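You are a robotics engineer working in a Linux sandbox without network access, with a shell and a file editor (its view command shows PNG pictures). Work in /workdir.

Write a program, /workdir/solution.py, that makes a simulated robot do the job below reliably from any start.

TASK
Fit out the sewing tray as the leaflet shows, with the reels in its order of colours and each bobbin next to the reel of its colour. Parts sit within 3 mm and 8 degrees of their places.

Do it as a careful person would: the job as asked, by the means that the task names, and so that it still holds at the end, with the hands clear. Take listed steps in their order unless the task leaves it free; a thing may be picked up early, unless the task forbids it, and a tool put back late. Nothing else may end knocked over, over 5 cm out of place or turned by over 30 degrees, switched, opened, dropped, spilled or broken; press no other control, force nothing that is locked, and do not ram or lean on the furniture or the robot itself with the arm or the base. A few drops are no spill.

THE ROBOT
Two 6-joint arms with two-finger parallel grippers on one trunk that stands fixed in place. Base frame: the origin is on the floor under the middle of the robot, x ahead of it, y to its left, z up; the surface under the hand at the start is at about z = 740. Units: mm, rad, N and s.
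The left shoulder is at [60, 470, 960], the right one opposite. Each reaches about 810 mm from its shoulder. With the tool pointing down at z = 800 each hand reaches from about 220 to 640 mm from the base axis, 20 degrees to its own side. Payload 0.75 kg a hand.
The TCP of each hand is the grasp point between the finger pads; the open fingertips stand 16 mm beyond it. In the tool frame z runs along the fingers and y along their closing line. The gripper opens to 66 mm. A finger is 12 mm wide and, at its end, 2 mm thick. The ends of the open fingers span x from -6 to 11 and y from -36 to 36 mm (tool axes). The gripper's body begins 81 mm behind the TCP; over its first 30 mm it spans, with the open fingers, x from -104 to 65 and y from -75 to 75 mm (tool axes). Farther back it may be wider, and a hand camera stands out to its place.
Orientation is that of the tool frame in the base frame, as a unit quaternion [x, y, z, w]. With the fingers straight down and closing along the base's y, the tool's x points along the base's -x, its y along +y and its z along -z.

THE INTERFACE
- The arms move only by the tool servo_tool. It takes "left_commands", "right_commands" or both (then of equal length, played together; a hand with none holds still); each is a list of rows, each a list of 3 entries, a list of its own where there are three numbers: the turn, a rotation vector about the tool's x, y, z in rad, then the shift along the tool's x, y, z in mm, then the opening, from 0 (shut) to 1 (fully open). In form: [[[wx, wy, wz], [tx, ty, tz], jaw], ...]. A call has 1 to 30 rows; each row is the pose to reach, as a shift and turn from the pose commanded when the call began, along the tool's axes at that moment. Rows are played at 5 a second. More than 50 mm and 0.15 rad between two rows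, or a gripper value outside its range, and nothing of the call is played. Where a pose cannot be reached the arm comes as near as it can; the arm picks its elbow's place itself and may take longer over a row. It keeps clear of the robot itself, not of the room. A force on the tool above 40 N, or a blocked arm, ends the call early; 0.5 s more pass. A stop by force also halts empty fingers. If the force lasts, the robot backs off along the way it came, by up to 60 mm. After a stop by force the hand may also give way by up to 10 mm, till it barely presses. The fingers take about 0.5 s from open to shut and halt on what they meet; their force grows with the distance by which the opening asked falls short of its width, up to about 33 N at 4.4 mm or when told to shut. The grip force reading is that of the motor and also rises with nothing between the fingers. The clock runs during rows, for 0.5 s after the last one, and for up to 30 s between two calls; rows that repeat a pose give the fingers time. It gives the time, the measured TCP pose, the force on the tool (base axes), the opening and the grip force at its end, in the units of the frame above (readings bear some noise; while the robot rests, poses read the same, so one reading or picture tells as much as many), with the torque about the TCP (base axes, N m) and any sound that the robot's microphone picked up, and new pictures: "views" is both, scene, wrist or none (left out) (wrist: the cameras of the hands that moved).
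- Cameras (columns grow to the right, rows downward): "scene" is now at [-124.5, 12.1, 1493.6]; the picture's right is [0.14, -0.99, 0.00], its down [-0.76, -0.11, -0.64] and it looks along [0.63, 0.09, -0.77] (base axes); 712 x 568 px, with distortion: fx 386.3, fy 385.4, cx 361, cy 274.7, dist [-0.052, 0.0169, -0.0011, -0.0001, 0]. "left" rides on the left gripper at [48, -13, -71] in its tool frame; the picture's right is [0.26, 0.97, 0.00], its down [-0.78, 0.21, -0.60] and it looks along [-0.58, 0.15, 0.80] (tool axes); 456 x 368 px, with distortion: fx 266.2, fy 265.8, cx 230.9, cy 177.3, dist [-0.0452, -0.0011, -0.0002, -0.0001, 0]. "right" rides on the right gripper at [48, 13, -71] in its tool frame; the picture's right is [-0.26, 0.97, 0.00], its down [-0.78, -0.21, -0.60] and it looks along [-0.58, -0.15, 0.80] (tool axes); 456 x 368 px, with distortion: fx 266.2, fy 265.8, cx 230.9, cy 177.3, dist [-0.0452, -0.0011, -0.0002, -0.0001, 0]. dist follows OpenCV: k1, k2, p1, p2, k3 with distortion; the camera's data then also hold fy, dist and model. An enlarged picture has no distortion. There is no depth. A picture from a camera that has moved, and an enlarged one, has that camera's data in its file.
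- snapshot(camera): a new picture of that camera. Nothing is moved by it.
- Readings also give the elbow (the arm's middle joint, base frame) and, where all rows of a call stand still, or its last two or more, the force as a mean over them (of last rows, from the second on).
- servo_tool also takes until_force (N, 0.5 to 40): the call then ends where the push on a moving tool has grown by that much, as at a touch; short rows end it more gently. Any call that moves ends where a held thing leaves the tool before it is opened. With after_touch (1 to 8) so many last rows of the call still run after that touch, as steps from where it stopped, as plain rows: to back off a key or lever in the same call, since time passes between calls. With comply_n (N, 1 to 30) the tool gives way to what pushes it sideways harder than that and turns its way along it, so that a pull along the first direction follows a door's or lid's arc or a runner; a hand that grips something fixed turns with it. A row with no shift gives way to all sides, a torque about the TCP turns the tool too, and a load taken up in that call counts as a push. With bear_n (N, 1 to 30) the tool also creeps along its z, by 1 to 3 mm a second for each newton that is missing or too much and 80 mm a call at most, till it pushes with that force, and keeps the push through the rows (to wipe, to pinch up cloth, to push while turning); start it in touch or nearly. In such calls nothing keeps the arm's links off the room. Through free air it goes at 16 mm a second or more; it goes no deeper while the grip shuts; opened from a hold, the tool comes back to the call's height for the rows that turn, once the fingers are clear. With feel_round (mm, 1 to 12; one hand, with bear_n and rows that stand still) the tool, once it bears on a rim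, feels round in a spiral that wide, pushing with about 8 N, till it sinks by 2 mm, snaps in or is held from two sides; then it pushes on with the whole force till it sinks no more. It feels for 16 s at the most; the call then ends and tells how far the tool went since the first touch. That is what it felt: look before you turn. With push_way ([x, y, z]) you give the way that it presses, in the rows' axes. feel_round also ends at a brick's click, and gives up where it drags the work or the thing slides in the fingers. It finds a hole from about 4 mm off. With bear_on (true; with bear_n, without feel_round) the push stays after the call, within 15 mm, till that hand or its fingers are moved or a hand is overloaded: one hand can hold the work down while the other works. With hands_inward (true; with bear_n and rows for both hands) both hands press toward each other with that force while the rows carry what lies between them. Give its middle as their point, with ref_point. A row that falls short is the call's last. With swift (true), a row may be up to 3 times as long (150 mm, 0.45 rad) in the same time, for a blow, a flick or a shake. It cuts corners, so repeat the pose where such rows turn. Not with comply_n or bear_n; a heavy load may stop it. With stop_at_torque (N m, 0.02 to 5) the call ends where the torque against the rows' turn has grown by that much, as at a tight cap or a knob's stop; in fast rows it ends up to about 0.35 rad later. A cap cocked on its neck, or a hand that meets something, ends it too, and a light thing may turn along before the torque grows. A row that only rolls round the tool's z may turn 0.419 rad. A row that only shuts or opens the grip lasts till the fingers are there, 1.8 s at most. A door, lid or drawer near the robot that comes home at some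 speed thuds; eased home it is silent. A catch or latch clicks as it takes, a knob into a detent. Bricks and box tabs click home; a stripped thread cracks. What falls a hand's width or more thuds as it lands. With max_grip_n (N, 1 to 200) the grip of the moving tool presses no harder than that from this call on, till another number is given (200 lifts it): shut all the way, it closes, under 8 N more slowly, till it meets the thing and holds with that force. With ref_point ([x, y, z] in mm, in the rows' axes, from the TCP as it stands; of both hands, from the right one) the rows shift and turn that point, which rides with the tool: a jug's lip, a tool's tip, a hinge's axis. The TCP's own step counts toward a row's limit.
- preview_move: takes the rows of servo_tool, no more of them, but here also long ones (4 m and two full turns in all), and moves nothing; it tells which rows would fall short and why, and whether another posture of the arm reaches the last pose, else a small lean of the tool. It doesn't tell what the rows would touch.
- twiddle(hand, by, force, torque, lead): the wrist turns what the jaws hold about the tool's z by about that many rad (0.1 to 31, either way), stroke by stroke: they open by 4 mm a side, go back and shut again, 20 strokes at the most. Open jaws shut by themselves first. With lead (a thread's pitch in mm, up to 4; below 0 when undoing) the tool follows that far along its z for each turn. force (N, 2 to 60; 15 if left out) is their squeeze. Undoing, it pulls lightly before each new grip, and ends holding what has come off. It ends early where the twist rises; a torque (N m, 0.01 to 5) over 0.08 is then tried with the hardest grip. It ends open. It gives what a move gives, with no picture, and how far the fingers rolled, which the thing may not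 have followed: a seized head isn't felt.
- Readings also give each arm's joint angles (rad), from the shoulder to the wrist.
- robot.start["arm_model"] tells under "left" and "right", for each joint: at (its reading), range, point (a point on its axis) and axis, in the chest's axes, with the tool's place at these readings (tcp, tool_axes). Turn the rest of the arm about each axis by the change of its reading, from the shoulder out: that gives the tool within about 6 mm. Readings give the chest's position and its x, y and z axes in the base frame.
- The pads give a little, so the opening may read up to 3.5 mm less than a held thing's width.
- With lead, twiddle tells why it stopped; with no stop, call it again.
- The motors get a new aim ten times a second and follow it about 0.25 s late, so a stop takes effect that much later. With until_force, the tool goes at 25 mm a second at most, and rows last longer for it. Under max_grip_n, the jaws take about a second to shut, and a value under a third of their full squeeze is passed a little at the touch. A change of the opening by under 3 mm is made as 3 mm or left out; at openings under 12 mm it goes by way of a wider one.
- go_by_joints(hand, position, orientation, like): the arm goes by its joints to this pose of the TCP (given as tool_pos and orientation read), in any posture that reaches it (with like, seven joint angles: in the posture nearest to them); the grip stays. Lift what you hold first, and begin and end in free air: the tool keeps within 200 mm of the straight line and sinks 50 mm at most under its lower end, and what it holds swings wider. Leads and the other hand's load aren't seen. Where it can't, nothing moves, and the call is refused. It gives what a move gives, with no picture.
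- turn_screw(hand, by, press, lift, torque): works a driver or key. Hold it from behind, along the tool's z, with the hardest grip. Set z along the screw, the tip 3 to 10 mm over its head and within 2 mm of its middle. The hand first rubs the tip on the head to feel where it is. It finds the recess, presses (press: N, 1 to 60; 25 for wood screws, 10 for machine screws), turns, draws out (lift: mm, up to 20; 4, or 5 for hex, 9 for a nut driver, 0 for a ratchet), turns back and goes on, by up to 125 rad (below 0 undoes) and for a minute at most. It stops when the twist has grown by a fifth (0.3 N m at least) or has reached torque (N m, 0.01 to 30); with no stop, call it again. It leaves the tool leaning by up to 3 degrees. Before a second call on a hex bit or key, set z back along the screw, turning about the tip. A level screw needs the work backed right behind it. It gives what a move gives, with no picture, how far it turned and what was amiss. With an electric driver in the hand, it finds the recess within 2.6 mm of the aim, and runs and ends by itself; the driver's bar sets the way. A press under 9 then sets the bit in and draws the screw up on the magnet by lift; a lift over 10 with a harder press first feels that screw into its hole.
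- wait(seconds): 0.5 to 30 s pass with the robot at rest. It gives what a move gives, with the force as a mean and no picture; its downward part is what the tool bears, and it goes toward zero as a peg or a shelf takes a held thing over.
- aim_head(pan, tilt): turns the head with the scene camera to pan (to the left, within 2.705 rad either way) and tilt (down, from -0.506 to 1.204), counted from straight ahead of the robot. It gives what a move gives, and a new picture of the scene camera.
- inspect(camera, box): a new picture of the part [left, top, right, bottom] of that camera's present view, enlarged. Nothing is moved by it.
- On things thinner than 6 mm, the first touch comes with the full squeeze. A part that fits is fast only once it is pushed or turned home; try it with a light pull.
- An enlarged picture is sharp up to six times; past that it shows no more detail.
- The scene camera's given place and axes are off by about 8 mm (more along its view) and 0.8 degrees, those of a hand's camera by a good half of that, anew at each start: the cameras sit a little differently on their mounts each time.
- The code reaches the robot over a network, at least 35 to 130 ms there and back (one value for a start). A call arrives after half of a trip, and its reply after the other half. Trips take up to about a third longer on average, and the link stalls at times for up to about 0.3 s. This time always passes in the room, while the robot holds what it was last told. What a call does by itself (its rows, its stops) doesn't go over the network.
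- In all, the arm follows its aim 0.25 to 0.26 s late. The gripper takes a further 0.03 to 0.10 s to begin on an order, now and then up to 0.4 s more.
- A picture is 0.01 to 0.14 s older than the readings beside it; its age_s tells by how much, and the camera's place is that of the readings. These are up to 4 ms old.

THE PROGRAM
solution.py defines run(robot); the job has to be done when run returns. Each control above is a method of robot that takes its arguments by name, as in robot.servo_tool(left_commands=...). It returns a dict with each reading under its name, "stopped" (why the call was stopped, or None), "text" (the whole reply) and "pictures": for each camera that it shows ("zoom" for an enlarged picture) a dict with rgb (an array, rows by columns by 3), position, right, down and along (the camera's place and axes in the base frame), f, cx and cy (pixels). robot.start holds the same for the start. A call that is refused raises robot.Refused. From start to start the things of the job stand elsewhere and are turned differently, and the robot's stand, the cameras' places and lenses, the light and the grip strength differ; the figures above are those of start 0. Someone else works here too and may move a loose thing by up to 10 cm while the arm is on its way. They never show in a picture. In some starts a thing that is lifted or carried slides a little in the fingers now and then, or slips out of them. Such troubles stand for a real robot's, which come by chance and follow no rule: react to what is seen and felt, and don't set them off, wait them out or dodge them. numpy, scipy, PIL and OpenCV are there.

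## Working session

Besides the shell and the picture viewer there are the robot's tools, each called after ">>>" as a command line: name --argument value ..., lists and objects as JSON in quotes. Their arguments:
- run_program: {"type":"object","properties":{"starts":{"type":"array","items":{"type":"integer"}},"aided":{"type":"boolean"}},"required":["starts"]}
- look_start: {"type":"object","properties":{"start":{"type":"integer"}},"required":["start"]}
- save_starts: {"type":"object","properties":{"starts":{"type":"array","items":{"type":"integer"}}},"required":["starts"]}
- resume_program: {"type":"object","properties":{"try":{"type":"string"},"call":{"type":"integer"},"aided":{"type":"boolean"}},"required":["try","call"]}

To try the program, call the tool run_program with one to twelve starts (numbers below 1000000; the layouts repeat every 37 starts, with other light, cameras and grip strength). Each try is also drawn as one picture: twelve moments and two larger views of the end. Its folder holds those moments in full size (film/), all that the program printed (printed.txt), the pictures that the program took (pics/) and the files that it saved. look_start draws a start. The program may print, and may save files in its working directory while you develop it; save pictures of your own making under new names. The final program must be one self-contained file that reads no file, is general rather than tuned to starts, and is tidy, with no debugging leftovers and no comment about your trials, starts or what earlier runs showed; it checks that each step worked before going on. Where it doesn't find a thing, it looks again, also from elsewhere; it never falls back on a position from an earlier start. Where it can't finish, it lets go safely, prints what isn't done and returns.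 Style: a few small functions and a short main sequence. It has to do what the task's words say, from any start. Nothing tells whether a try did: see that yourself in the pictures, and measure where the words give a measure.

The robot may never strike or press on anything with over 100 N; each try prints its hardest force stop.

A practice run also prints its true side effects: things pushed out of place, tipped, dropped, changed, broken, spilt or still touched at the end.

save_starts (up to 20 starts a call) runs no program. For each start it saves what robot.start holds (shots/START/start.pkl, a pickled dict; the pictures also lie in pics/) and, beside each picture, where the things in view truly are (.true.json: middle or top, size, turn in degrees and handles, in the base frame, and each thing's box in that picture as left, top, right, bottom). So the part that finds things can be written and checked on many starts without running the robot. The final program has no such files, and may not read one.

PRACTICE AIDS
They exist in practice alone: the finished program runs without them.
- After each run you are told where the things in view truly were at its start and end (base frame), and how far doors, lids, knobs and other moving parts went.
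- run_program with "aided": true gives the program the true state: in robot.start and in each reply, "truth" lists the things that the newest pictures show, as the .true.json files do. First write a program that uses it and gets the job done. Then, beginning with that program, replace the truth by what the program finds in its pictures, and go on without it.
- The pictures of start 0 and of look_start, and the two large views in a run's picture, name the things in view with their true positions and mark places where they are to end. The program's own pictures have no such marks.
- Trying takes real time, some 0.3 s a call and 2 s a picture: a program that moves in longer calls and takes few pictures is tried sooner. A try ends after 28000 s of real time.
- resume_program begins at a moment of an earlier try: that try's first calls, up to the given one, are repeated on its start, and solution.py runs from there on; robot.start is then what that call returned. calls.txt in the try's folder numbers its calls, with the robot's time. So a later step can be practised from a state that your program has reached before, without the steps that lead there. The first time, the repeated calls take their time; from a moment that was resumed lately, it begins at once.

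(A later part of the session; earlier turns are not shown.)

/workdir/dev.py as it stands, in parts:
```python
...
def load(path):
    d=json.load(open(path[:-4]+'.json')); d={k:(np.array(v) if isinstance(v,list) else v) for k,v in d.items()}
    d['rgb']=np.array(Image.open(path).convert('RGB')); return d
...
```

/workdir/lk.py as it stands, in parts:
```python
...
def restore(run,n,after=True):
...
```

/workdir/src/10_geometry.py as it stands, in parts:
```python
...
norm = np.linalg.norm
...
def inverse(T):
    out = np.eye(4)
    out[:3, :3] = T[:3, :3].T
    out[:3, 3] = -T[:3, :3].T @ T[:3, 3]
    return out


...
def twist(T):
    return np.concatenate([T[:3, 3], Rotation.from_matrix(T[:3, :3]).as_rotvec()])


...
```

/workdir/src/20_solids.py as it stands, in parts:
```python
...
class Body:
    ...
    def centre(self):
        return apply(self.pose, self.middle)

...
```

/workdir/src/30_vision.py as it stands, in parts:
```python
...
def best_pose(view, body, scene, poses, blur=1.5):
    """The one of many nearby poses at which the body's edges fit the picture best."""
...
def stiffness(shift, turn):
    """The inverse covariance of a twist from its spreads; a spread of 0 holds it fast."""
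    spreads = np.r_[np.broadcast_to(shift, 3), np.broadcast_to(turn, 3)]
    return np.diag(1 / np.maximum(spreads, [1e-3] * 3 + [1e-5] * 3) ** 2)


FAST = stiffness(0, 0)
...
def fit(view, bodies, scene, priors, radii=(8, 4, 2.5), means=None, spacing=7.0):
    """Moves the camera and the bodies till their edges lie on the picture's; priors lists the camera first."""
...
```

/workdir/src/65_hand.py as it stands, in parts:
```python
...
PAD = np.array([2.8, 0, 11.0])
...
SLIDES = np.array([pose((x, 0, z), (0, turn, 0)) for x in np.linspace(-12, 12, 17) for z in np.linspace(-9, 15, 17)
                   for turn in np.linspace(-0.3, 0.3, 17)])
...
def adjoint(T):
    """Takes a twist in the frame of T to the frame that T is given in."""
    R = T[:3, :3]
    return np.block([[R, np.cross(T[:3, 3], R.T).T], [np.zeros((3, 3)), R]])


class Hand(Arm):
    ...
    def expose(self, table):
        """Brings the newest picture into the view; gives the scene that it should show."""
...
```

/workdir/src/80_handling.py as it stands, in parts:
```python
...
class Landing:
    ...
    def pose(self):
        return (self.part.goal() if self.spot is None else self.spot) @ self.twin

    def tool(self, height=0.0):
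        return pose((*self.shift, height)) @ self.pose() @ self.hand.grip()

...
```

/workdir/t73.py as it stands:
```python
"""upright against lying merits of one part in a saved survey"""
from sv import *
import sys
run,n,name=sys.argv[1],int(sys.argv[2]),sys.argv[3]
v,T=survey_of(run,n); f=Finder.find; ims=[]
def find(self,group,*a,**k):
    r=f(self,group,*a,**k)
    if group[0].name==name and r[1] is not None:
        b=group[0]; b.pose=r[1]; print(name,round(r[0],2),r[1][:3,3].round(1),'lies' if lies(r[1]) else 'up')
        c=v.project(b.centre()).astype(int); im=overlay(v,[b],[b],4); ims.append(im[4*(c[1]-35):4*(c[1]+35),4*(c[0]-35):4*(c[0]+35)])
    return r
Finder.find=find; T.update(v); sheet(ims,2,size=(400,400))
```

```bash
cd /workdir && export OMP_NUM_THREADS=1 && python3 t73.py 033_start65 245 thimble; grep -n "refut" src/*.py; cat src/25_parts.py
```

```text
thimble 0.82 [ 482.3 -536.3  740. ] up
thimble 0.88 [ 476.7 -531.1  748.2] lies
src/25_parts.py:66:        self.failures, self.legs, self.tried, self.refuted = 0, 0, [], []
src/25_parts.py:87:    def refutations(self, at):
src/25_parts.py:89:        return sum(norm((at - other)[:3, 3]) < 8 and lies(at) == lies(other) for other in self.refuted)
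src/55_table.py:140:        ranked = [(merit - 0.12 * lies(at) - 0.2 * part.refutations(at), at) for merit, at in found if merit > 0.3]
src/55_table.py:151:            return not part.refutations(part.pose) and finder.merit(part, self.bodies, self.freedom(part)) > 0.3
src/80_handling.py:59:        part.refuted.append(part.pose)
# ---------------------------------------------------------------- the things of the job

COLOURS = {name: np.array(rgb, float) for name, rgb in dict(
    table=(110, 130, 140), tray=(150, 114, 72), felt=(62, 79, 69), wood=(180, 160, 116), ply=(197, 188, 145),
    walnut=(80, 60, 46), steel=(135, 140, 128), brass=(122, 108, 52), hole=(40, 32, 22), paper=(245, 253, 245),
    red=(152, 52, 51), blue=(52, 80, 142), yellow=(190, 165, 49), green=(62, 120, 62), purple=(96, 67, 120),
    pink=(200, 128, 155), white=(200, 207, 195), teal=(68, 114, 145), plush=(160, 95, 97),
    tape=(180, 183, 140), finger=(35, 35, 35)).items()}
THREADS = ('red', 'blue', 'yellow', 'green', 'purple')
COLOURS.update({'dark ' + thread: 0.35 * COLOURS[thread] for thread in THREADS})
FLOOR, RIM, PITCH, ROW, SLOTS = 7.4, 31.0, 34.0, 30.0, (27.5, 87.5)
BLOCK_HOLE, BLOCK_PEG = (11.0, 11.0), (-12.0, -12.0)
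GROOVES = [pose((0, y, 5)) for y in (40, 0, -40)]
ROUND = 24


def between_slots(half, slots):
    """The stretches from -half to half that are left by slots of 6 mm."""
    return np.reshape([-half, *(s + d for s in slots for d in (-3, 3)), half], (-1, 2))


def tray_solids():
    """x runs toward the square cells, y toward the row of pegs."""
    solids = [box((-154, 154), (-66.5, 66.5), (0, FLOOR - 0.02), 'tray'),
              box((-145, 145), (-57.5, 57.5), (FLOOR - 0.02, FLOOR), 'felt')]
    for k in (-1, 1):
        walls = ((-154, 154), (57.5 * k, 66.5 * k)), ((145 * k, 154 * k), (-57.5, 57.5))
        slots = [((x - 3, x + 3), (57.48 * k, 61.5 * k)) for x in SLOTS] + [((144.98 * k, 149 * k), (-3, 3))]
        solids += [box(xs, ys, (FLOOR, RIM - 0.04), 'tray') for xs, ys in walls]
        solids += [box(xs, ys, (FLOOR, RIM - 0.02), 'walnut') for xs, ys in slots]
    return (solids + [Round(2.65, FLOOR, 42, 'wood', (PITCH * i - 128, ROW)) for i in range(5)]
            + [Round(3, FLOOR, 18.4, 'wood', (x, -ROW)) for x in (-111, -9)])


def divider_solids(half, notches, whole, notched):
    return ([box((-half, half), (-2.5, 2.5), whole, 'ply')]
            + [box(xs, (-2.5, 2.5), notched, 'ply') for xs in between_slots(half, notches)])


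def rack_solids():
    return ([box((-45, 45), (-52, 52), (0, 5), 'walnut')]
            + [box((-45, 45), ys, (5, 12.1), 'walnut') for ys in between_slots(52, (-40, 0, 40))])


def leaflet_solids():
    """The board stands in the y-z plane, with its print toward -x; of that, the tray as seen from above."""
    return [box((0, 3), (-210, 210), (0, 300), 'paper'), box((-0.02, 0), (-197, -58), (14, 74), 'tray'),
            box((-0.04, 0), (-193, -62), (18, 70), 'felt')]


class Part(Body):
    """A thing with a seat on a base, which can be taken after some other parts are seated.

    width is what the fingers span, level how high their tips are, and offsets how far off its middle they may hold.
    entry is the height over its seat at which it first meets something, play its freedom there.
    sides is the number of turns about z that leave it alike, turns how many are tried to find it.
    """

    def __init__(self, name, solids, base, seat, width, level, entry, play=0.5, sides=ROUND, offsets=(0,),
                 after=(), turns=1, squeeze=200):
        super().__init__(name, solids)
        self.base, self.seat, self.width, self.level = base, seat, width, level
        self.entry, self.play, self.sides, self.offsets = entry, play, sides, offsets
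        self.after, self.turns, self.squeeze = after, turns, squeeze
        self.long, self.flat = self.reach > 60, width < 10
        self.failures, self.legs, self.tried, self.refuted = 0, 0, [], []

    def twins(self, at):
        """The poses that look the same as this one."""
        return at @ np.array([pose(turn=(0, 0, 2 * np.pi * i / self.sides)) for i in range(self.sides)])

    def headings(self):
        """Turns about the vertical that are close enough together to find the part by.

        The ends of the long divider are hard to tell apart from afar, so it is taken not to have swung round.
        """
        if self.long and self.sides == 1:
            return [upright(0, 0, 0, self.heading + turn) for turn in np.linspace(-1.5, 1.5, 19)]
        return yaws(*{ROUND: (1,), 2: (12,), 1: (4, np.pi / 2)}[self.sides])

    def on_side(self, count):
        """The ways in which the part may lie after a fall, each at so many headings."""
        over = pose((-self.high[2] / 2, 0, self.width / 2), (0, np.pi / 2, 0))
        faces = [] if self.long else yaws(1 if self.sides == ROUND else 4, 2 * np.pi)
        return [heading @ over @ face for heading in yaws(count, 2 * np.pi) for face in faces]

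    def refutations(self, at):
        """How often a hand's camera has failed to find the part at about this pose."""
        return sum(norm((at - other)[:3, 3]) < 8 and lies(at) == lies(other) for other in self.refuted)

    def berth(self):
        """Things that topple or slide aside at a touch are given more room."""
        if self.carrier:
            return 2.5 if self.play > 2 else 1
        return 3 if self.high[2] * self.pose[2, 2] > 3 * self.width else 1

    def lose(self):
        """Takes the part out of the scene till it is found again."""
        if self.local is not None and not self.lost:
            self.heading = yaw_of(self.pose)
        self.carrier, self.local, self.lost = None, upright(0, 0, 0), True

    def goal(self):
        return self.base.pose @ self.seat

    def due(self):
        """Whether the part is still to be seated, and can be."""
        hopeful = self.failures < 6 and self.legs < 16 and not self.lost
        return hopeful and not self.seated() and all(part.seated() for part in self.after)

    def seated(self):
        misses = norm(apply(self.pose, np.eye(4, 3) * 12) - [apply(at, np.eye(4, 3) * 12) for at in self.twins(self.goal())], axis=2)
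        return self.carrier is self.base and misses[:, 3].min() < 2.1 and misses.max(1).min() < 3.8


def make_dividers(tray):
    long = Part('long divider', divider_solids(148.5, SLOTS, (0, 11.5), (11.5, 24)), tray, upright(0, 0, FLOOR),
                width=5, level=11, entry=24, sides=1, offsets=(0, -25, -50, 50, -75, 70, -105, 105))
    return [long] + [Part('short divider', divider_solids(61, [0], (12.5, 24), (0, 12.5)), tray,
                          upright(x, 0, FLOOR, np.pi / 2), width=5, level=12, entry=24, sides=2,
                          offsets=(-19, 19, -32, 32), after=[long]) for x in SLOTS]


def make_reel(thread, tray, place):
    solids = [Round(13.4, 0, 3.2, 'wood'), Round(12.76, 3.2, 38.8, thread), Round(13.4, 38.8, 42, 'wood'),
              disc(10.9, 42, thread), disc(4.8, 42, 'wood', layer=2), disc(3, 42, 'hole', layer=3)]
    return Part(thread + ' reel', solids, tray, upright(PITCH * place - 128, ROW, FLOOR), width=26.8, level=28, entry=35)


def make_rail(tray):
    solids = [box((-81, 81), (-13, 13), (0, 33), 'wood')] + [Round(2.3, 33, 43, 'steel', (PITCH * i, 0)) for i in range(-2, 3)]
    return Part('rail', solids, tray, upright(-60, -ROW, FLOOR), width=26, level=20, entry=11.4, sides=2,
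                offsets=(0, -17, 17, -34, 34, -51, 51, -68, 68))


def make_bobbin(thread, rail, place):
    return Part(thread + ' bobbin', [Round(10.1, 0, 12, thread), disc(3, 12, 'dark ' + thread)], rail.base,
                upright(PITCH * place - 128, -ROW, FLOOR + 33), width=20.2, level=3, entry=10, after=[rail])


def make_tubs(tray, dividers):
    """The three round things that stand loose in cells."""
    ribbon = [Round(23, 0, 2, 'white'), Round(21.4, 2, 40.5, 'pink'), Round(23, 40.5, 42.5, 'white'),
              disc(15.9, 42.5, 'pink'), disc(5, 42.5, 'white', layer=2)]
    canister = [Round(22.7, 0, 3.8, 'steel'), Round(22.7, 3.8, 35.8, 'teal'), Round(22.7, 35.8, 48.5, 'steel'),
                disc(19, 48.5, 'teal')]
    pins = [disc(1.55, 50.7, 'paper', (10 * np.cos(a), 10 * np.sin(a))) for a in np.arange(6) * np.pi / 3]
    pincushion = [Round(23, 0, 35, 'walnut'), Soft(20.5, 35, 42, 'plush', top_radius=21),
                  Soft(21, 42, 48, 'plush', top_radius=15.5), Soft(15.5, 48, 50.5, 'plush', top_radius=11)] + pins
    loose = dict(entry=24, play=4, after=dividers)
    return [Part('pincushion', pincushion, tray, upright(57.5, ROW, FLOOR), width=46, level=27, turns=5, **loose),
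            Part('canister', canister, tray, upright(117.5, ROW, FLOOR), width=45.4, level=33, **loose),
            Part('ribbon', ribbon, tray, upright(57.5, -ROW, FLOOR), width=45, level=29, squeeze=4, **loose)]


def make_stand(tray, dividers):
    """The block and the two things that it holds."""
    solids = [box((-26.3, 26.3), (-26.3, 26.3), (0, 35.6), 'walnut'), disc(8.6, 35.6, 'hole', BLOCK_HOLE),
              Round(5.4, 35.6, 47.7, 'wood', BLOCK_PEG)]
    block = Part('block', solids, tray, upright(117.5, -ROW, FLOOR), width=52.6, level=26.5, entry=24, play=1.2,
                 sides=1, offsets=(0, -14, 14), after=dividers, turns=4)
    thimble = [Round(9.5, 0, 1.7, 'brass'), Round(8.6, 1.7, 19, 'brass', top_radius=7.1),
               Round(7.1, 19, 21, 'brass', top_radius=6)]
    case = [Round(7.9, 0, 46, 'wood'), Round(7.9, 46, 51, 'teal'), Round(7.9, 51, 58.6, 'wood')]
    return [block, Part('thimble', thimble, block, upright(*BLOCK_PEG, 35.6), width=16.4, level=6, entry=12, after=[block]),
            Part('needle case', case, block, upright(*BLOCK_HOLE, 15.6), width=15.8, level=44, entry=20, after=[block])]


def make_steps(tray, order):
    """The parts of each of the leaflet's steps, for this order of the threads."""
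    dividers, rail = make_dividers(tray), make_rail(tray)
    stand = make_stand(tray, dividers)
    return [dividers[:1], dividers[1:], [make_reel(thread, tray, i) for i, thread in enumerate(order)], [rail],
            [make_bobbin(thread, rail, i) for i, thread in enumerate(order)], make_tubs(tray, dividers), stand[:1], stand[1:]]
```

```bash
cd /workdir && ls runs | tail -30; grep -h "held" runs/033_start66/trace.txt | sed -n 1,60p | cut -c1-80 | paste - - - | column -t -s$'\t' | cut -c1-200
```

```text
029_start50
029_start52
029_start54
029_start56
029_start57
029_start59
029_start60
029_start61
029_start62
029_start63
032_start17
032_start207
032_start208
032_start218
032_start31
032_start312
032_start339
032_start34
033_start17
033_start207
033_start208
033_start31
033_start312
033_start39
033_start65
033_start66
033_start67
033_start69
033_start71
033_start72bash: column: command not found
```

```bash
cd /workdir && grep -n "PLAN red reel" runs/033_start66/trace.txt | head; awk '/PLAN red reel/{f=1} f{print; n++} n>40{exit}' runs/033_start66/trace.txt | grep -v " look " | cut -c1-170
```

```text
119:[130 371s] PLAN red reel left tilt -10 cost 0.1 grip [ 0.   -0.   34.48] from [617.36 258.72 740.  ] 
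305:[267 693s] PLAN red reel left tilt 20 cost 0.1 grip [ 0.   -0.   35.07] from [401.7  329.86 740.  ] 
[130 371s] PLAN red reel left tilt -10 cost 0.1 grip [ 0.   -0.   34.48] from [617.36 258.72 740.  ] 
[137 388s]   reach 1 miss 1.9 1.7 -0.8 -0.0 | -1 -1 -1 run-in 0 w 41.1
[139 392s]   reach 1 miss 1.0 0.4 -0.3 1.7 | -2 9 1 run-in 0 w 41.1
[144 401s]   held 0.82 0.1 0.0 -0.1 | 0 2 0
[148 417s]   held 0.76 1.0 -0.2 0.9 | 0 -3 0
[148 417s]     LAND red reel h 67.7 err 0.2 -1.2 67.6 | -1 13 1 F [ 8 -4 -1] TRUE [-3.  -1.5 65.6] tilt 7
[149 420s]   reach 1 miss 1.1 1.0 0.0 1.2 | -0 2 -3 run-in 0 w 25.5
[150 421s]   held 0.75 1.0 -0.2 1.0 | 0 -4 0
[150 421s]     LAND red reel h 50.0 err 0.1 0.9 50.0 | 1 -1 3 F [1 0 2] TRUE [-2.8  1.5 48.6] tilt 6
[150 421s]     ATTEMPT red reel [0. 0.]
[152 427s]   reach 2 miss 0.7 0.2 0.6 -0.4 | 2 0 -2 run-in 0 w 25.5
[153 429s]   held 0.76 1.0 -0.2 1.0 | 0 -4 0
[153 429s]     LAND red reel h 38.6 err -0.4 0.1 38.6 | 2 -0 2 F [ 2 -1  2] TRUE [-3.8  0.6 36.6] tilt 6
[155 432s]   held 0.77 1.1 -0.2 0.8 | -0 -7 -0
[155 432s]     LAND red reel h 36.9 err 1.4 1.6 36.8 | 8 -6 5 F [ 0  0 12] TRUE [-1.8  1.4 35.6] tilt 7
[157 438s]   held 0.76 1.1 -0.3 0.7 | -0 -7 -0
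[157 438s]     LAND red reel h 37.1 err 1.3 2.6 37.0 | 16 -11 2 F [ 2 -2  5] TRUE [-2.7  2.5 35.6] tilt 7
[159 443s]   held 0.76 1.0 -0.2 0.8 | -0 -6 -0
[159 443s]     LAND red reel h 37.0 err 0.7 2.2 36.8 | 18 -13 4 F [ 7 -5  8] TRUE [-2.8  1.5 34.6] tilt 5
[161 446s]   held 0.78 0.9 -0.2 0.8 | -0 -6 -0
[161 446s]     LAND red reel h 46.5 err 0.5 1.5 46.3 | 17 -13 -0 F [ 0  0 -3] TRUE [-2.8  1.5 44.6] tilt 5
[161 446s]     RESULT red reel False TRUE [-2.8  1.5 44.6] tilt 5
[161 446s]     ATTEMPT red reel [-1.5   1.01]
[163 452s]   reach 2 miss 0.3 0.2 -0.1 0.0 | -6 0 -3 run-in 0 w 25.5
[164 453s]   held 0.76 1.0 -0.2 0.8 | -0 -6 -0
[164 453s]     LAND red reel h 38.8 err -0.9 -1.3 38.8 | -6 1 1 F [ 1 -2  1] TRUE [-4.  -1.4 37.6] tilt 6
[166 456s]   held 0.78 1.0 -0.3 0.5 | -0 -7 -0
[166 456s]     LAND red reel h 36.7 err 2.5 1.1 36.5 | 7 -13 7 F [ 2 -3 14] TRUE [-1.8  0.4 35.6] tilt 9
```

```bash
cd /workdir && cat src/30_vision.py
```

```text
# ---------------------------------------------------------------- fitting models to pictures

class View:
    """A picture without distortion, and the pose of the camera that took it."""

    def __init__(self, picture, at=None):
        self.pose = camera_pose(picture) if at is None else at
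        self.show(picture)

    def show(self, picture):
        self.f, self.middle = float(picture['f']), np.array([picture['cx'], picture['cy']]) - 0.5
        self.rgb = np.asarray(picture['rgb'], np.float32)
        self.size = np.array(self.rgb.shape[1::-1])
        if picture.get('dist') is not None:
            self.rgb = self.undistorted(picture)
        self.gain, self.glare, self.kept = np.ones(3), {}, {}

    def undistorted(self, picture):
        (cx, cy), f = self.middle, self.f
        lens = np.array([[f, 0, cx], [0, picture.get('fy', f), cy], [0, 0, 1]])
        ideal = np.array([[f, 0, cx], [0, f, cy], [0, 0, 1]])
        maps = cv2.initUndistortRectifyMap(lens, np.array(picture['dist'], float), None, ideal,
                                           tuple(map(int, self.size)), cv2.CV_32FC1)
        return cv2.remap(self.rgb, *maps, cv2.INTER_CUBIC, borderMode=cv2.BORDER_REPLICATE)

    def project(self, points):
        p = apply(inverse(self.pose), points)
        return self.middle + self.f * p[..., :2] / np.maximum(p[..., 2:], 1)

    def rays(self, pixels):
        flat = (np.asarray(pixels, float) - self.middle) / self.f
        return unit(np.concatenate([flat, np.ones_like(flat[..., :1])], -1)) @ self.pose[:3, :3].T

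    def on_level(self, pixels, z):
        rays = self.rays(pixels)
        return self.pose[:3, 3] + rays * (z - self.pose[2, 3]) / rays[..., 2:]

    def shows(self, pixels, margin=3):
        return np.all((pixels > margin) & (pixels < self.size - 1 - margin), axis=-1)

    def softened(self, blur):
        """The blurred picture and its tones."""
        key = blur, *self.gain
        if key not in self.kept:
            soft = cv2.GaussianBlur(self.rgb, (0, 0), blur)
            self.kept[key] = soft, tones(soft / self.gain.astype(np.float32))

    def expects(self, colours):
        """The tones that these colours have in the picture."""
        return tones(np.minimum(colours, 255 / self.gain))


def tones(rgb):
    """Colour relative to the table's, with little weight on brightness."""
    level = np.log((np.maximum(rgb, 0) + 14) / (COLOURS['table'] + 14).astype(np.float32))
    return (level - 0.2 * (level[..., :1] + level[..., 1:2] + level[..., 2:])).astype(np.float32)


def camera_pose(picture):
    axes = np.array([picture['right'], picture['down'], picture['along']], float).T
    return pose(picture['position'], Rotation.from_matrix(axes).as_rotvec())


def sample(image, pixels):
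    """The image's values at an n x m array of pixels."""
    return cv2.remap(image, pixels.astype(np.float32), None, cv2.INTER_LINEAR, borderMode=cv2.BORDER_CONSTANT)


def cast(view, pixels, bodies):
    """What the model shows at these pixels: depth, colour, and which body (-1 for the table)."""
    eye, rays = view.pose[:3, 3], view.rays(pixels)
    depth = np.where(rays[:, 2] < -0.01, (TABLE - 0.3 - eye[2]) / np.minimum(rays[:, 2], -0.01), 1e5)
    colour, rise = np.tile(COLOURS['table'], (len(rays), 1)), np.ones(len(rays))
    which = np.full(len(rays), -1)
    for i, body in enumerate(bodies):
        local_eye, local = apply(inverse(body.pose), eye), rays @ body.pose[:3, :3]
        near = rays_near(body.low, body.high, local_eye, local)
        for solid in body.solids if len(near) else ():
            some = near[rays_near(solid.low, solid.high, local_eye, local[near])]
            if len(some):
                t, normals, _ = solid.hit(local_eye, local[some])
                first = t < depth[some]
                some = some[first]
                depth[some], which[some], colour[some] = t[first], i, COLOURS[solid.colour]
                rise[some] = normals[first] @ body.pose[2, :3]
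    glare = np.array([view.glare.get(body, 0) for body in bodies] + [0])[which] * rise.clip(0)
    return depth, colour * (0.6 + 0.4 * rise.clip(-0.3, 1))[:, None] + glare[:, None], which


@dataclass
class Edges:
    """Points on the visible edges of some bodies, each in the frame of its body."""
    owner: np.ndarray
    points: np.ndarray
    tangents: np.ndarray
    change: np.ndarray = None
    tone: np.ndarray = None
    weight: np.ndarray = None

    def only(self, keep):
        return Edges(*(None if a is None else a[keep] for a in vars(self).values()))

    def placed(self, view, bodies):
        """The points in the base frame, their pixels, and the edges' normals in the picture."""
        poses = np.array([body.pose for body in bodies])[self.owner]
        world = np.einsum('nij,nj->ni', poses[:, :3, :3], self.points) + poses[:, :3, 3]
        pixels = view.project(world)
        along = unit(view.project(world + 0.1 * np.einsum('nij,nj->ni', poses[:, :3, :3], self.tangents)) - pixels)
        return world, pixels, along[:, ::-1] * (1, -1)


def visible_edges(view, bodies, scene, spacing=7.0):
    """The edges of the bodies that the scene leaves in sight, with the change of colour across them."""
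    eye, parts = view.pose[:3, 3], []
    for i, body in enumerate(bodies):
        step = spacing * max(norm(body.centre() - eye), 60) / view.f
        local_eye = apply(inverse(body.pose), eye)
        parts += [(np.full(len(p), i), p, t) for s in body.solids for p, t in s.edges(local_eye, step)]
    edges = Edges(*map(np.concatenate, zip(*parts)))
    world, pixels, _ = edges.placed(view, bodies)
    edges = edges.only(view.shows(pixels) & ((world - eye) @ view.pose[:3, 2] > 20))
    world, pixels, _ = edges.placed(view, bodies)
    edges = edges.only(cast(view, pixels, scene)[0] > norm(world - eye, axis=1) - 0.8)
    world, pixels, normals = edges.placed(view, bodies)
    sides = pixels + np.array([-2.4, -0.4, 0.4, 2.4])[:, None, None] * normals
    depth, colour, which = cast(view, sides.reshape(-1, 2), scene)
    depth, tone, which = depth.reshape(4, -1), view.expects(colour).reshape(4, -1, 3), which.reshape(4, -1)
    edges.change, edges.tone = tone[2] - tone[1], (tone[2] + tone[1]) / 2
    strength = norm(edges.change, axis=1)
    clutter = norm(tone[0] - tone[1], axis=1) + norm(tone[3] - tone[2], axis=1)
    edges.weight = (strength / (0.12 + strength + 2 * clutter)) ** 2
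    own = np.array([scene.index(body) for body in bodies])[edges.owner]
    foreign = ((which != own) & (depth < norm(world - eye, axis=1) - 6)).any(0)
    return edges.only((strength > 0.1) & ~foreign & (which[1:3] == own).any(0))


def dot(a, b):
    return np.einsum('...i,...i->...', a, b)


def likeness(view, edges, pixels, normals, blur):
    """How well the colours on both sides of n x m pixels agree with those of each edge, from 0 to 1."""
    before, after = (sample(view.softened(blur)[1], pixels + k * (0.8 + blur) * normals[:, None]) for k in (-1, 1))
    change, expected, tone = after - before, edges.change[:, None], edges.tone[:, None]
    along, off = np.maximum(dot(change, expected), 0), (before + after) / 2 - tone
    size, slack = dot(expected, expected), 0.15 + 0.3 * dot(tone, tone)
    return along ** 2 / (size * dot(change, change) + 1e-9) * np.tanh(4 * along / size) / (1 + (dot(off, off) / slack) ** 2)


def best_shift(view, edges, bodies, radius):
    """The shift of the whole model in the picture that fits best, and its score."""
    step = max(1.0, radius / 14)
    line = np.arange(-radius, radius + 0.1, step)
    shifts = np.stack(np.meshgrid(line, line), -1).reshape(-1, 2)
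    edges = edges.only(slice(None, None, max(1, len(edges.owner) // 200)))
    _, pixels, normals = edges.placed(view, bodies)
    found = likeness(view, edges, pixels[:, None] + shifts, normals, round(0.8 * step))
    scores = edges.weight @ found / edges.weight.sum()
    scores *= 1 - 0.1 * (norm(shifts, axis=1) / radius) ** 2
    return shifts[scores.argmax()], scores.max()


def search(view, bodies, scene, radius, nudges=(np.zeros(6),), mover=None, slide=False):
    """Tries nudges of the camera (or of a mover) with every shift in the picture, and takes the best."""
    edges, mover = visible_edges(view, bodies, scene), mover or view
    if len(edges.owner) < 8:
        return 0.0
    first, found = mover.pose, []
    for nudge in nudges:
        mover.pose = stepped(first, nudge)
        found.append((*best_shift(view, edges, bodies, radius), mover.pose))
    shift, score, mover.pose = max(found, key=lambda f: f[1])
    depth = np.median((edges.placed(view, bodies)[0] - view.pose[:3, 3]) @ view.pose[:3, 2])
    if mover is not view:
        mover.pose = pose(view.pose[:3, :2] @ shift * depth / view.f) @ mover.pose
    elif slide:
        view.pose = view.pose @ pose(np.r_[-shift * depth / view.f, 0])
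    else:
        view.pose = view.pose @ pose(turn=np.r_[shift[1], -shift[0], 0] / view.f)
    return score


def best_pose(view, body, scene, poses, blur=1.5):
    """The one of many nearby poses at which the body's edges fit the picture best."""
    edges = visible_edges(view, [body], scene)
    if len(edges.owner) < 8:
        return body.pose
    edges = edges.only(slice(None, None, max(1, len(edges.owner) // 80)))
    pixels = view.project(np.einsum('kij,nj->nki', poses[:, :3, :3], edges.points) + poses[:, :3, 3])
    return poses[(edges.weight @ likeness(view, edges, pixels, edges.placed(view, [body])[2], blur)).argmax()]


def edge_offsets(view, edges, pixels, normals, radius):
    """How far along its normal each edge lies in the picture, and how clearly."""
    line = np.arange(-np.ceil(radius) - 1.5, np.ceil(radius) + 2)
    across = pixels[:, None] + line[:, None] * normals[:, None]
    slope = norm(np.diff(sample(view.softened(0.7)[0], across), axis=1), axis=2)
    before, here, after = slope[:, :-2], slope[:, 1:-1], slope[:, 2:]
    places = line[1:-2] + 0.5
    clear = likeness(view, edges, pixels[:, None] + places[:, None] * normals[:, None], normals, 0.7)
    clear *= (here >= before) & (here > after)
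    at = np.arange(len(slope)), (clear * here ** 0.3 * np.exp(-0.6 * (places / radius) ** 2)).argmax(1)
    between = 0.5 * (before[at] - after[at]) / np.minimum(before[at] - 2 * here[at] + after[at], -1e-9)
    return places[at[1]] + between.clip(-1, 1), (3 * clear[at] - 0.3).clip(0, 1)


def edge_jacobian(view, edges, bodies, world, normals):
    """How each edge moves along its normal with the twists of the camera and of the bodies."""
    p = apply(inverse(view.pose), world)
    slope = np.c_[normals, -(normals * p[:, :2]).sum(1) / p[:, 2]] * (view.f / p[:, 2:])
    rows = np.zeros((len(p), len(bodies) + 1, 6))
    rows[:, 0] = -np.c_[slope, np.cross(p, slope)]
    axes = np.array([body.pose[:3, :3] for body in bodies])[edges.owner]
    local = np.einsum('ni,nij->nj', slope @ view.pose[:3, :3].T, axes)
    rows[np.arange(len(p)), edges.owner + 1] = np.c_[local, np.cross(edges.points, local)]
    return rows.reshape(len(p), -1)


def stiffness(shift, turn):
    """The inverse covariance of a twist from its spreads; a spread of 0 holds it fast."""
    spreads = np.r_[np.broadcast_to(shift, 3), np.broadcast_to(turn, 3)]
    return np.diag(1 / np.maximum(spreads, [1e-3] * 3 + [1e-5] * 3) ** 2)


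FAST = stiffness(0, 0)


@dataclass
class Fit:
    """For each body the share of its edges that were found and their number; what is known of the camera."""
    support: np.ndarray
    count: np.ndarray
    camera: np.ndarray
    knowledge: list


def fit(view, bodies, scene, priors, radii=(8, 4, 2.5), means=None, spacing=7.0):
    """Moves the camera and the bodies till their edges lie on the picture's; priors lists the camera first."""
    movers = [view] + bodies
    means = means or [mover.pose.copy() for mover in movers]
    prior = np.zeros((6 * len(movers),) * 2)
    for i, block in enumerate(priors):
        prior[6 * i:6 * i + 6, 6 * i:6 * i + 6] = block
    for radius in radii:
        edges = visible_edges(view, bodies, scene, spacing)
        if len(edges.owner) < 4:
            return Fit(np.zeros(len(bodies)), np.zeros(len(bodies)), priors[0], priors[1:])
        for scale in (0.5 * radius, 0.3 * radius, 0.22 * radius):
            world, pixels, normals = edges.placed(view, bodies)
            offsets, clear = edge_offsets(view, edges, pixels, normals, radius)
            rows = edge_jacobian(view, edges, bodies, world, normals)
            drift = np.concatenate([twist(inverse(m) @ mover.pose) for m, mover in zip(means, movers)])
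            step = np.zeros(len(drift))
            for widening in (2, 1.4, 1, 1):
                weights = edges.weight * clear / (1 + ((offsets - rows @ step) / (scale * widening)) ** 2) ** 2
                weighted = rows.T * weights / (0.5 + scale) ** 2
                knowledge = weighted @ rows + prior
                step = np.linalg.solve(knowledge, weighted @ offsets - prior @ drift)
            for mover, at in zip(movers, [stepped(m.pose, s) for m, s in zip(movers, step.reshape(-1, 6))]):
                mover.pose = at
    agree = edges.weight * clear * (np.abs(offsets - rows @ step) < 1.2)
    count = np.bincount(edges.owner, edges.weight, len(bodies))
    spread = np.linalg.inv(knowledge)
    blocks = [np.linalg.inv(spread[i:i + 6, i:i + 6]) for i in range(0, len(spread), 6)]
    return Fit(np.bincount(edges.owner, agree, len(bodies)) / (count + 1e-9), count, blocks[0], blocks[1:])


def presence(view, body, scene):
    """From -1 to 1, how much better the picture's colours fit the scene with this body than without it."""
    pixels = view.project(body.corners())
    pixels = np.stack(np.meshgrid(*np.linspace(pixels.min(0), pixels.max(0), 60).T), -1).reshape(-1, 2)
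    _, there, which = cast(view, pixels, scene)
    own = (which == scene.index(body)) & view.shows(pixels)
    if own.sum() < 12:
        return 0.0
    seen = sample(view.softened(0.7)[1], pixels[None, own])[0]
    there, gone = view.expects(there[own]), view.expects(cast(view, pixels[own], [b for b in scene if b is not body])[1])
    return (norm(seen - gone, axis=1) - norm(seen - there, axis=1)).sum() / (norm(there - gone, axis=1).sum() + 10)


def match_light(view, scene):
    """Takes the picture's brightness and colour cast from the model's surfaces, and how much glare pales each body."""
    grid = np.stack(np.meshgrid(*(np.linspace(0.05, 0.95, n // 8) * n for n in view.size)), -1)
    depth, colour, which = cast(view, grid.reshape(-1, 2), scene)
    seen, lit = sample(view.rgb, grid).reshape(-1, 3), (colour.max(1) > 60) & (depth < np.percentile(depth, 75))
    view.gain = np.median(seen[lit] / colour[lit], axis=0).clip(0.2, 3)
    excess = np.median(seen / view.gain - colour, axis=1)
    view.glare = {scene[i]: np.clip(np.median(excess[which == i]) - 8, 0, 70) for i in np.unique(which[which >= 0])}
```

```bash
cd /workdir && cat > t75.py <<'EOF'
"""firm against weak fits of held parts over saved looks; t75.py out run..."""
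from lk import *
import glob,os
out=[]
for run in sys.argv[2:]:
    for f in sorted(glob.glob(f'runs/{run}/look*.pkl')):
        n=int(f[-7:-4]); s0,s1=pickle.load(open(f,'rb'))
        if not s1['held'] or n%2: continue
        h,T=restore(run,n); sc=h.expose(T); p=h.held; pad=h.tool()@pose(PAD); to_pad=adjoint(inverse(pad)@p.pose); k=p.local; home=h.view.pose@p.home
        tt=[t for t in s1['truth'] or [] if t['name'].split()[-1]==p.name.split()[-1]]
        if not tt: continue
        t=min(tt,key=lambda t:norm(t['centre']-p.centre()))
        if norm(t['centre']-p.centre())>25: continue
        def settle(mean,give,radii):
            prior=to_pad.T@stiffness((0.6*give,0.5,0.5*give),(0.008,0.012*give,0.008))@to_pad
            return fit(h.view,[p],sc,[FAST,prior],radii,[h.view.pose,mean],4).support[0]
        tilt=lambda:np.degrees(np.arccos(min(p.pose[2,2],1)))
        s=settle(home,1,(4,2.5)); firm=p.local; row=[run,n,p.name,t['tilt'],s,tilt()]
        if s>0.92: out.append(row+[s,tilt(),0,0]); continue
        w=settle(home,10,(6,4,2.5,2.5)); slide=to_pad@twist(inverse(firm)@p.local)
        out.append(row+[w,tilt(),norm(slide[:3]),slide[4]])
pickle.dump(out,open(sys.argv[1],'wb'))
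EOF
export OMP_NUM_THREADS=1; (timeout 550 python3 t75.py v/h1.pkl $(ls runs | grep 033_start) &  timeout 550 python3 t75.py v/h2.pkl $(ls runs | grep 029_start); wait); ls -la v/h1.pkl v/h2.pkl
```

```text
-rw-r--r-- 1 agent agent 82173 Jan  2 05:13 v/h1.pkl
-rw-r--r-- 1 agent agent 83281 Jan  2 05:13 v/h2.pkl
```

```bash
cd /workdir && cat > t76.py <<'EOF'
import pickle,numpy as np,collections
R=pickle.load(open('v/h1.pkl','rb'))+pickle.load(open('v/h2.pkl','rb'))
by=collections.defaultdict(list)
for r in R: by[r[2].split()[-1] if 'divider' not in r[2] else r[2]].append(r)
for k,rows in by.items():
    a=np.array([r[3:] for r in rows],float); print('%-14s n %3d firm sup pct5/25/50 %s  gain p50/p95/max %s  tilt err firm %.1f weak %.1f'%(k,len(a),np.percentile(a[:,1],[5,25,50]).round(2),np.percentile(a[:,3]-a[:,1],[50,95,100]).round(2),np.abs(a[:,2]-a[:,0]).mean(),np.abs(a[:,4]-a[:,0]).mean()))
print()
for r in R:
    if r[6]-r[4]>0.09: print(r[0][:3]+r[0][9:],r[1],r[2],'true',r[3],'firm %.2f %.0f weak %.2f %.0f shift %.1f turn %.2f'%tuple(r[4:]))
EOF
python3 t76.py | cut -c1-130 | head -90
```

```text
long divider   n 133 firm sup pct5/25/50 [0.44 0.77 0.84]  gain p50/p95/max [0.   0.38 0.5 ]  tilt err firm 0.6 weak 0.7
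short divider  n 246 firm sup pct5/25/50 [0.57 0.73 0.8 ]  gain p50/p95/max [0.   0.07 0.32]  tilt err firm 0.8 weak 0.9
reel           n 435 firm sup pct5/25/50 [0.63 0.75 0.86]  gain p50/p95/max [0.   0.13 0.21]  tilt err firm 0.8 weak 0.5
rail           n  68 firm sup pct5/25/50 [0.45 0.52 0.62]  gain p50/p95/max [-0.    0.07  0.11]  tilt err firm 0.4 weak 0.4
bobbin         n 331 firm sup pct5/25/50 [0.44 0.53 0.61]  gain p50/p95/max [0.   0.08 0.3 ]  tilt err firm 0.4 weak 1.0
pincushion     n  72 firm sup pct5/25/50 [0.58 0.69 0.74]  gain p50/p95/max [0.   0.05 0.44]  tilt err firm 0.4 weak 0.6

033207 18 long divider true 0 firm 0.71 0 weak 0.87 2 shift 0.8 turn -0.02
033207 154 red bobbin true 0 firm 0.51 0 weak 0.61 4 shift 2.4 turn -0.06
033207 156 red bobbin true 0 firm 0.54 0 weak 0.66 3 shift 0.6 turn -0.06
033208 18 long divider true 0 firm 0.74 0 weak 0.93 1 shift 2.3 turn 0.01
033208 44 short divider true 0 firm 0.86 0 weak 1.00 2 shift 1.6 turn -0.03
03331 20 long divider true 0 firm 0.59 0 weak 0.78 1 shift 1.3 turn -0.01
03331 152 red bobbin true 0 firm 0.43 0 weak 0.55 3 shift 0.5 turn -0.05
03339 58 red reel true 1 firm 0.88 0 weak 0.98 2 shift 1.0 turn -0.03
03339 60 red reel true 1 firm 0.87 0 weak 0.98 2 shift 0.9 turn -0.03
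03365 16 long divider true 4 firm 0.38 0 weak 0.77 1 shift 10.9 turn 0.03
03365 18 long divider true 5 firm 0.42 1 weak 0.78 2 shift 11.2 turn 0.02
03365 20 long divider true 5 firm 0.43 0 weak 0.76 2 shift 11.2 turn 0.04
03365 22 long divider true 3 firm 0.42 0 weak 0.83 1 shift 11.6 turn 0.02
03365 24 long divider true 0 firm 0.30 1 weak 0.80 1 shift 11.7 turn -0.02
03365 26 long divider true 0 firm 0.42 0 weak 0.86 1 shift 10.5 turn -0.01
03366 12 long divider true 1 firm 0.81 1 weak 0.97 1 shift 2.5 turn 0.01
03366 52 red reel true 7 firm 0.76 1 weak 0.94 7 shift 2.8 turn -0.11
03366 54 red reel true 6 firm 0.76 0 weak 0.94 6 shift 2.7 turn -0.11
03366 56 red reel true 7 firm 0.76 1 weak 0.96 7 shift 2.7 turn -0.13
03366 58 red reel true 5 firm 0.78 1 weak 0.95 6 shift 2.5 turn -0.11
03366 60 red reel true 9 firm 0.78 1 weak 0.96 8 shift 1.8 turn -0.16
03366 62 red reel true 7 firm 0.78 1 weak 0.97 8 shift 1.9 turn -0.15
03366 64 red reel true 8 firm 0.80 0 weak 0.96 9 shift 1.9 turn -0.15
03366 66 red reel true 8 firm 0.79 0 weak 0.96 8 shift 1.9 turn -0.15
03366 68 red reel true 7 firm 0.79 1 weak 0.96 7 shift 1.9 turn -0.14
03366 70 red reel true 7 firm 0.78 0 weak 0.95 8 shift 1.9 turn -0.14
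03366 72 red reel true 9 firm 0.76 1 weak 0.96 9 shift 1.5 turn -0.17
03366 74 red reel true 7 firm 0.80 1 weak 0.96 8 shift 1.5 turn -0.15
03366 76 red reel true 8 firm 0.83 1 weak 0.96 8 shift 1.5 turn -0.15
03366 78 red reel true 7 firm 0.80 1 weak 0.97 7 shift 1.5 turn -0.15
03366 80 red reel true 8 firm 0.80 0 weak 0.95 8 shift 1.5 turn -0.15
03366 82 red reel true 7 firm 0.79 1 weak 0.96 8 shift 1.5 turn -0.15
03366 84 red reel true 7 firm 0.80 1 weak 0.96 7 shift 1.5 turn -0.14
03366 86 red reel true 7 firm 0.79 0 weak 0.96 8 shift 1.4 turn -0.14
03366 88 red reel true 7 firm 0.81 2 weak 0.96 7 shift 1.5 turn -0.14
03366 90 red reel true 8 firm 0.82 0 weak 0.95 8 shift 1.4 turn -0.14
03366 92 red reel true 7 firm 0.80 1 weak 0.95 8 shift 1.4 turn -0.14
03366 94 red reel true 6 firm 0.82 1 weak 0.93 7 shift 1.3 turn -0.13
03366 96 red reel true 7 firm 0.76 0 weak 0.95 7 shift 1.3 turn -0.12
03366 98 red reel true 7 firm 0.78 0 weak 0.96 7 shift 1.3 turn -0.13
03366 184 red bobbin true 0 firm 0.52 0 weak 0.65 6 shift 2.2 turn 0.10
03366 232 purple bobbin true 0 firm 0.54 0 weak 0.65 1 shift 2.1 turn -0.02
03369 156 green bobbin true 0 firm 0.60 0 weak 0.70 3 shift 0.8 turn -0.05
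03371 196 purple bobbin true 0 firm 0.62 0 weak 0.92 5 shift 0.6 turn -0.09
03371 214 purple bobbin true 0 firm 0.61 0 weak 0.73 1 shift 1.2 turn -0.02
03372 192 purple bobbin true 0 firm 0.75 0 weak 0.86 3 shift 0.5 turn -0.06
02947 22 long divider true 0 firm 0.45 0 weak 0.84 1 shift 11.1 turn -0.02
02947 24 long divider true 0 firm 0.31 1 weak 0.73 2 shift 10.7 turn -0.04
02947 26 long divider true 0 firm 0.46 0 weak 0.85 2 shift 10.4 turn -0.04
02949 176 rail true 1 firm 0.64 0 weak 0.74 1 shift 0.7 turn 0.01
02950 44 short divider true 11 firm 0.81 1 weak 0.92 7 shift 3.1 turn 0.10
02950 48 short divider true 10 firm 0.79 0 weak 0.92 6 shift 3.5 turn 0.11
02950 50 short divider true 12 firm 0.60 1 weak 0.84 9 shift 2.1 turn 0.14
02950 52 short divider true 12 firm 0.72 0 weak 0.83 7 shift 1.2 turn 0.11
02950 54 short divider true 11 firm 0.62 0 weak 0.90 7 shift 3.5 turn 0.12
02950 60 short divider true 13 firm 0.59 0 weak 0.92 8 shift 3.5 turn 0.14
02952 18 long divider true 0 firm 0.73 0 weak 0.91 1 shift 2.6 turn 0.01
02956 124 rail true 1 firm 0.48 0 weak 0.59 1 shift 1.5 turn -0.02
02956 188 pincushion true 3 firm 0.18 0 weak 0.61 2 shift 2.8 turn -0.03
02962 20 long divider true 0 firm 0.81 0 weak 0.91 1 shift 0.9 turn -0.01
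02963 20 long divider true 1 firm 0.67 1 weak 0.77 2 shift 3.4 turn -0.04
02963 162 red bobbin true 0 firm 0.59 0 weak 0.70 3 shift 0.9 turn -0.05
```

```bash
cd /workdir && cat > t77.py <<'EOF'
"""search + medium fit of held parts; t77.py out run..."""
from lk import *
import glob,os
out=[]
for run in sys.argv[2:]:
    for f in sorted(glob.glob(f'runs/{run}/look*.pkl')):
        n=int(f[-7:-4]); s0,s1=pickle.load(open(f,'rb'))
        if not s1['held'] or n%2: continue
        h,T=restore(run,n); sc=h.expose(T); p=h.held; pad=h.tool()@pose(PAD); to_pad=adjoint(inverse(pad)@p.pose); k=p.local; home=h.view.pose@p.home
        tt=[t for t in s1['truth'] or [] if t['name'].split()[-1]==p.name.split()[-1]]
        t=min(tt,key=lambda t:norm(t['centre']-p.centre())) if tt else None
        true=t['tilt'] if t and norm(t['centre']-p.centre())<25 else -1
        def settle(mean,give,radii=(4,2.5)):
            prior=to_pad.T@stiffness((0.6*give,0.5,0.5*give),(0.008,0.012*give,0.008))@to_pad
            return fit(h.view,[p],sc,[FAST,prior],radii,[h.view.pose,mean],4).support[0]
        tilt=lambda:np.degrees(np.arccos(min(p.pose[2,2],1)))
        s=settle(home,1); firm=p.local; row=[run,n,p.name,true,s,tilt()]
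        if s>0.85: continue
        start=best_pose(h.view,p,sc,pad@SLIDES@inverse(pad)@p.pose)
        for give in (3,8):
            p.pose=start; w=settle(start,give); slide=to_pad@twist(inverse(firm)@p.local); row+=[w,tilt(),norm(slide[:3]),slide[4]]
        out.append(row)
pickle.dump(out,open(sys.argv[1],'wb'))
EOF
export OMP_NUM_THREADS=1; (timeout 570 python3 t77.py v/h1.pkl $(ls runs | grep 033_start) &  timeout 570 python3 t77.py v/h2.pkl $(ls runs | grep 029_start); wait); ls -la v/h1.pkl v/h2.pkl
cat > t78.py <<'EOF'
import pickle,numpy as np,collections
R=pickle.load(open('v/h1.pkl','rb'))+pickle.load(open('v/h2.pkl','rb')); print(len(R))
for r in R:
    s=r[4]; old=s<0.75 and r[6]>s+min(0.08+0.025*r[8]+0.5*abs(r[9]),0.3)
    new=[r[i]>max(s+0.1,0.9) for i in (6,10)]
    if any(new) and not old and not (r[0]=='033_start66' and r[1] in range(58,99)): print(r[0][:3]+r[0][9:],r[1],r[2],'true',r[3],'firm %.2f %.0f | %.2f %.0f sh %.1f t %.2f | %.2f %.0f sh %.1f t %.2f'%tuple(r[4:]))
EOF
python3 t78.py | head -60
```

```text
-rw-r--r-- 1 agent agent 127144 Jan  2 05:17 v/h1.pkl
-rw-r--r-- 1 agent agent 130084 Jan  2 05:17 v/h2.pkl
1209
03331 230 ribbon true -1 firm 0.78 1 | 0.94 3 sh 1.1 t -0.06 | 0.91 2 sh 0.9 t -0.04
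033312 260 ribbon true -1 firm 0.83 1 | 0.98 3 sh 1.0 t -0.05 | 0.97 3 sh 1.0 t -0.05
03366 52 red reel true 7 firm 0.76 1 | 0.94 7 sh 2.8 t -0.11 | 0.94 7 sh 2.8 t -0.11
03366 54 red reel true 6 firm 0.76 0 | 0.93 6 sh 2.6 t -0.11 | 0.93 6 sh 2.7 t -0.11
03366 56 red reel true 7 firm 0.76 1 | 0.96 7 sh 2.6 t -0.14 | 0.96 7 sh 2.7 t -0.13
03369 198 ribbon true -1 firm 0.76 0 | 0.96 5 sh 1.5 t -0.09 | 0.95 5 sh 1.7 t -0.09
03371 58 short divider true 0 firm 0.77 0 | 0.91 0 sh 1.8 t 0.00 | 0.86 1 sh 1.8 t -0.01
02949 280 ribbon true -1 firm 0.77 0 | 0.95 5 sh 2.0 t -0.09 | 0.98 3 sh 1.6 t -0.05
02950 44 short divider true 11 firm 0.81 1 | 0.84 1 sh 2.9 t -0.01 | 0.92 3 sh 4.3 t 0.04
02950 48 short divider true 10 firm 0.79 0 | 0.82 3 sh 2.6 t 0.05 | 0.91 4 sh 3.7 t 0.07
02959 240 ribbon true -1 firm 0.81 0 | 0.93 4 sh 1.5 t -0.06 | 0.84 2 sh 1.1 t -0.03
02960 250 ribbon true -1 firm 0.80 0 | 0.87 5 sh 2.0 t -0.09 | 0.91 6 sh 2.1 t -0.10
02962 20 long divider true 0 firm 0.81 0 | 0.90 3 sh 1.8 t 0.05 | 0.92 0 sh 1.8 t 0.01
02962 266 ribbon true -1 firm 0.82 0 | 0.93 6 sh 1.8 t -0.10 | 0.95 4 sh 1.7 t -0.07
```

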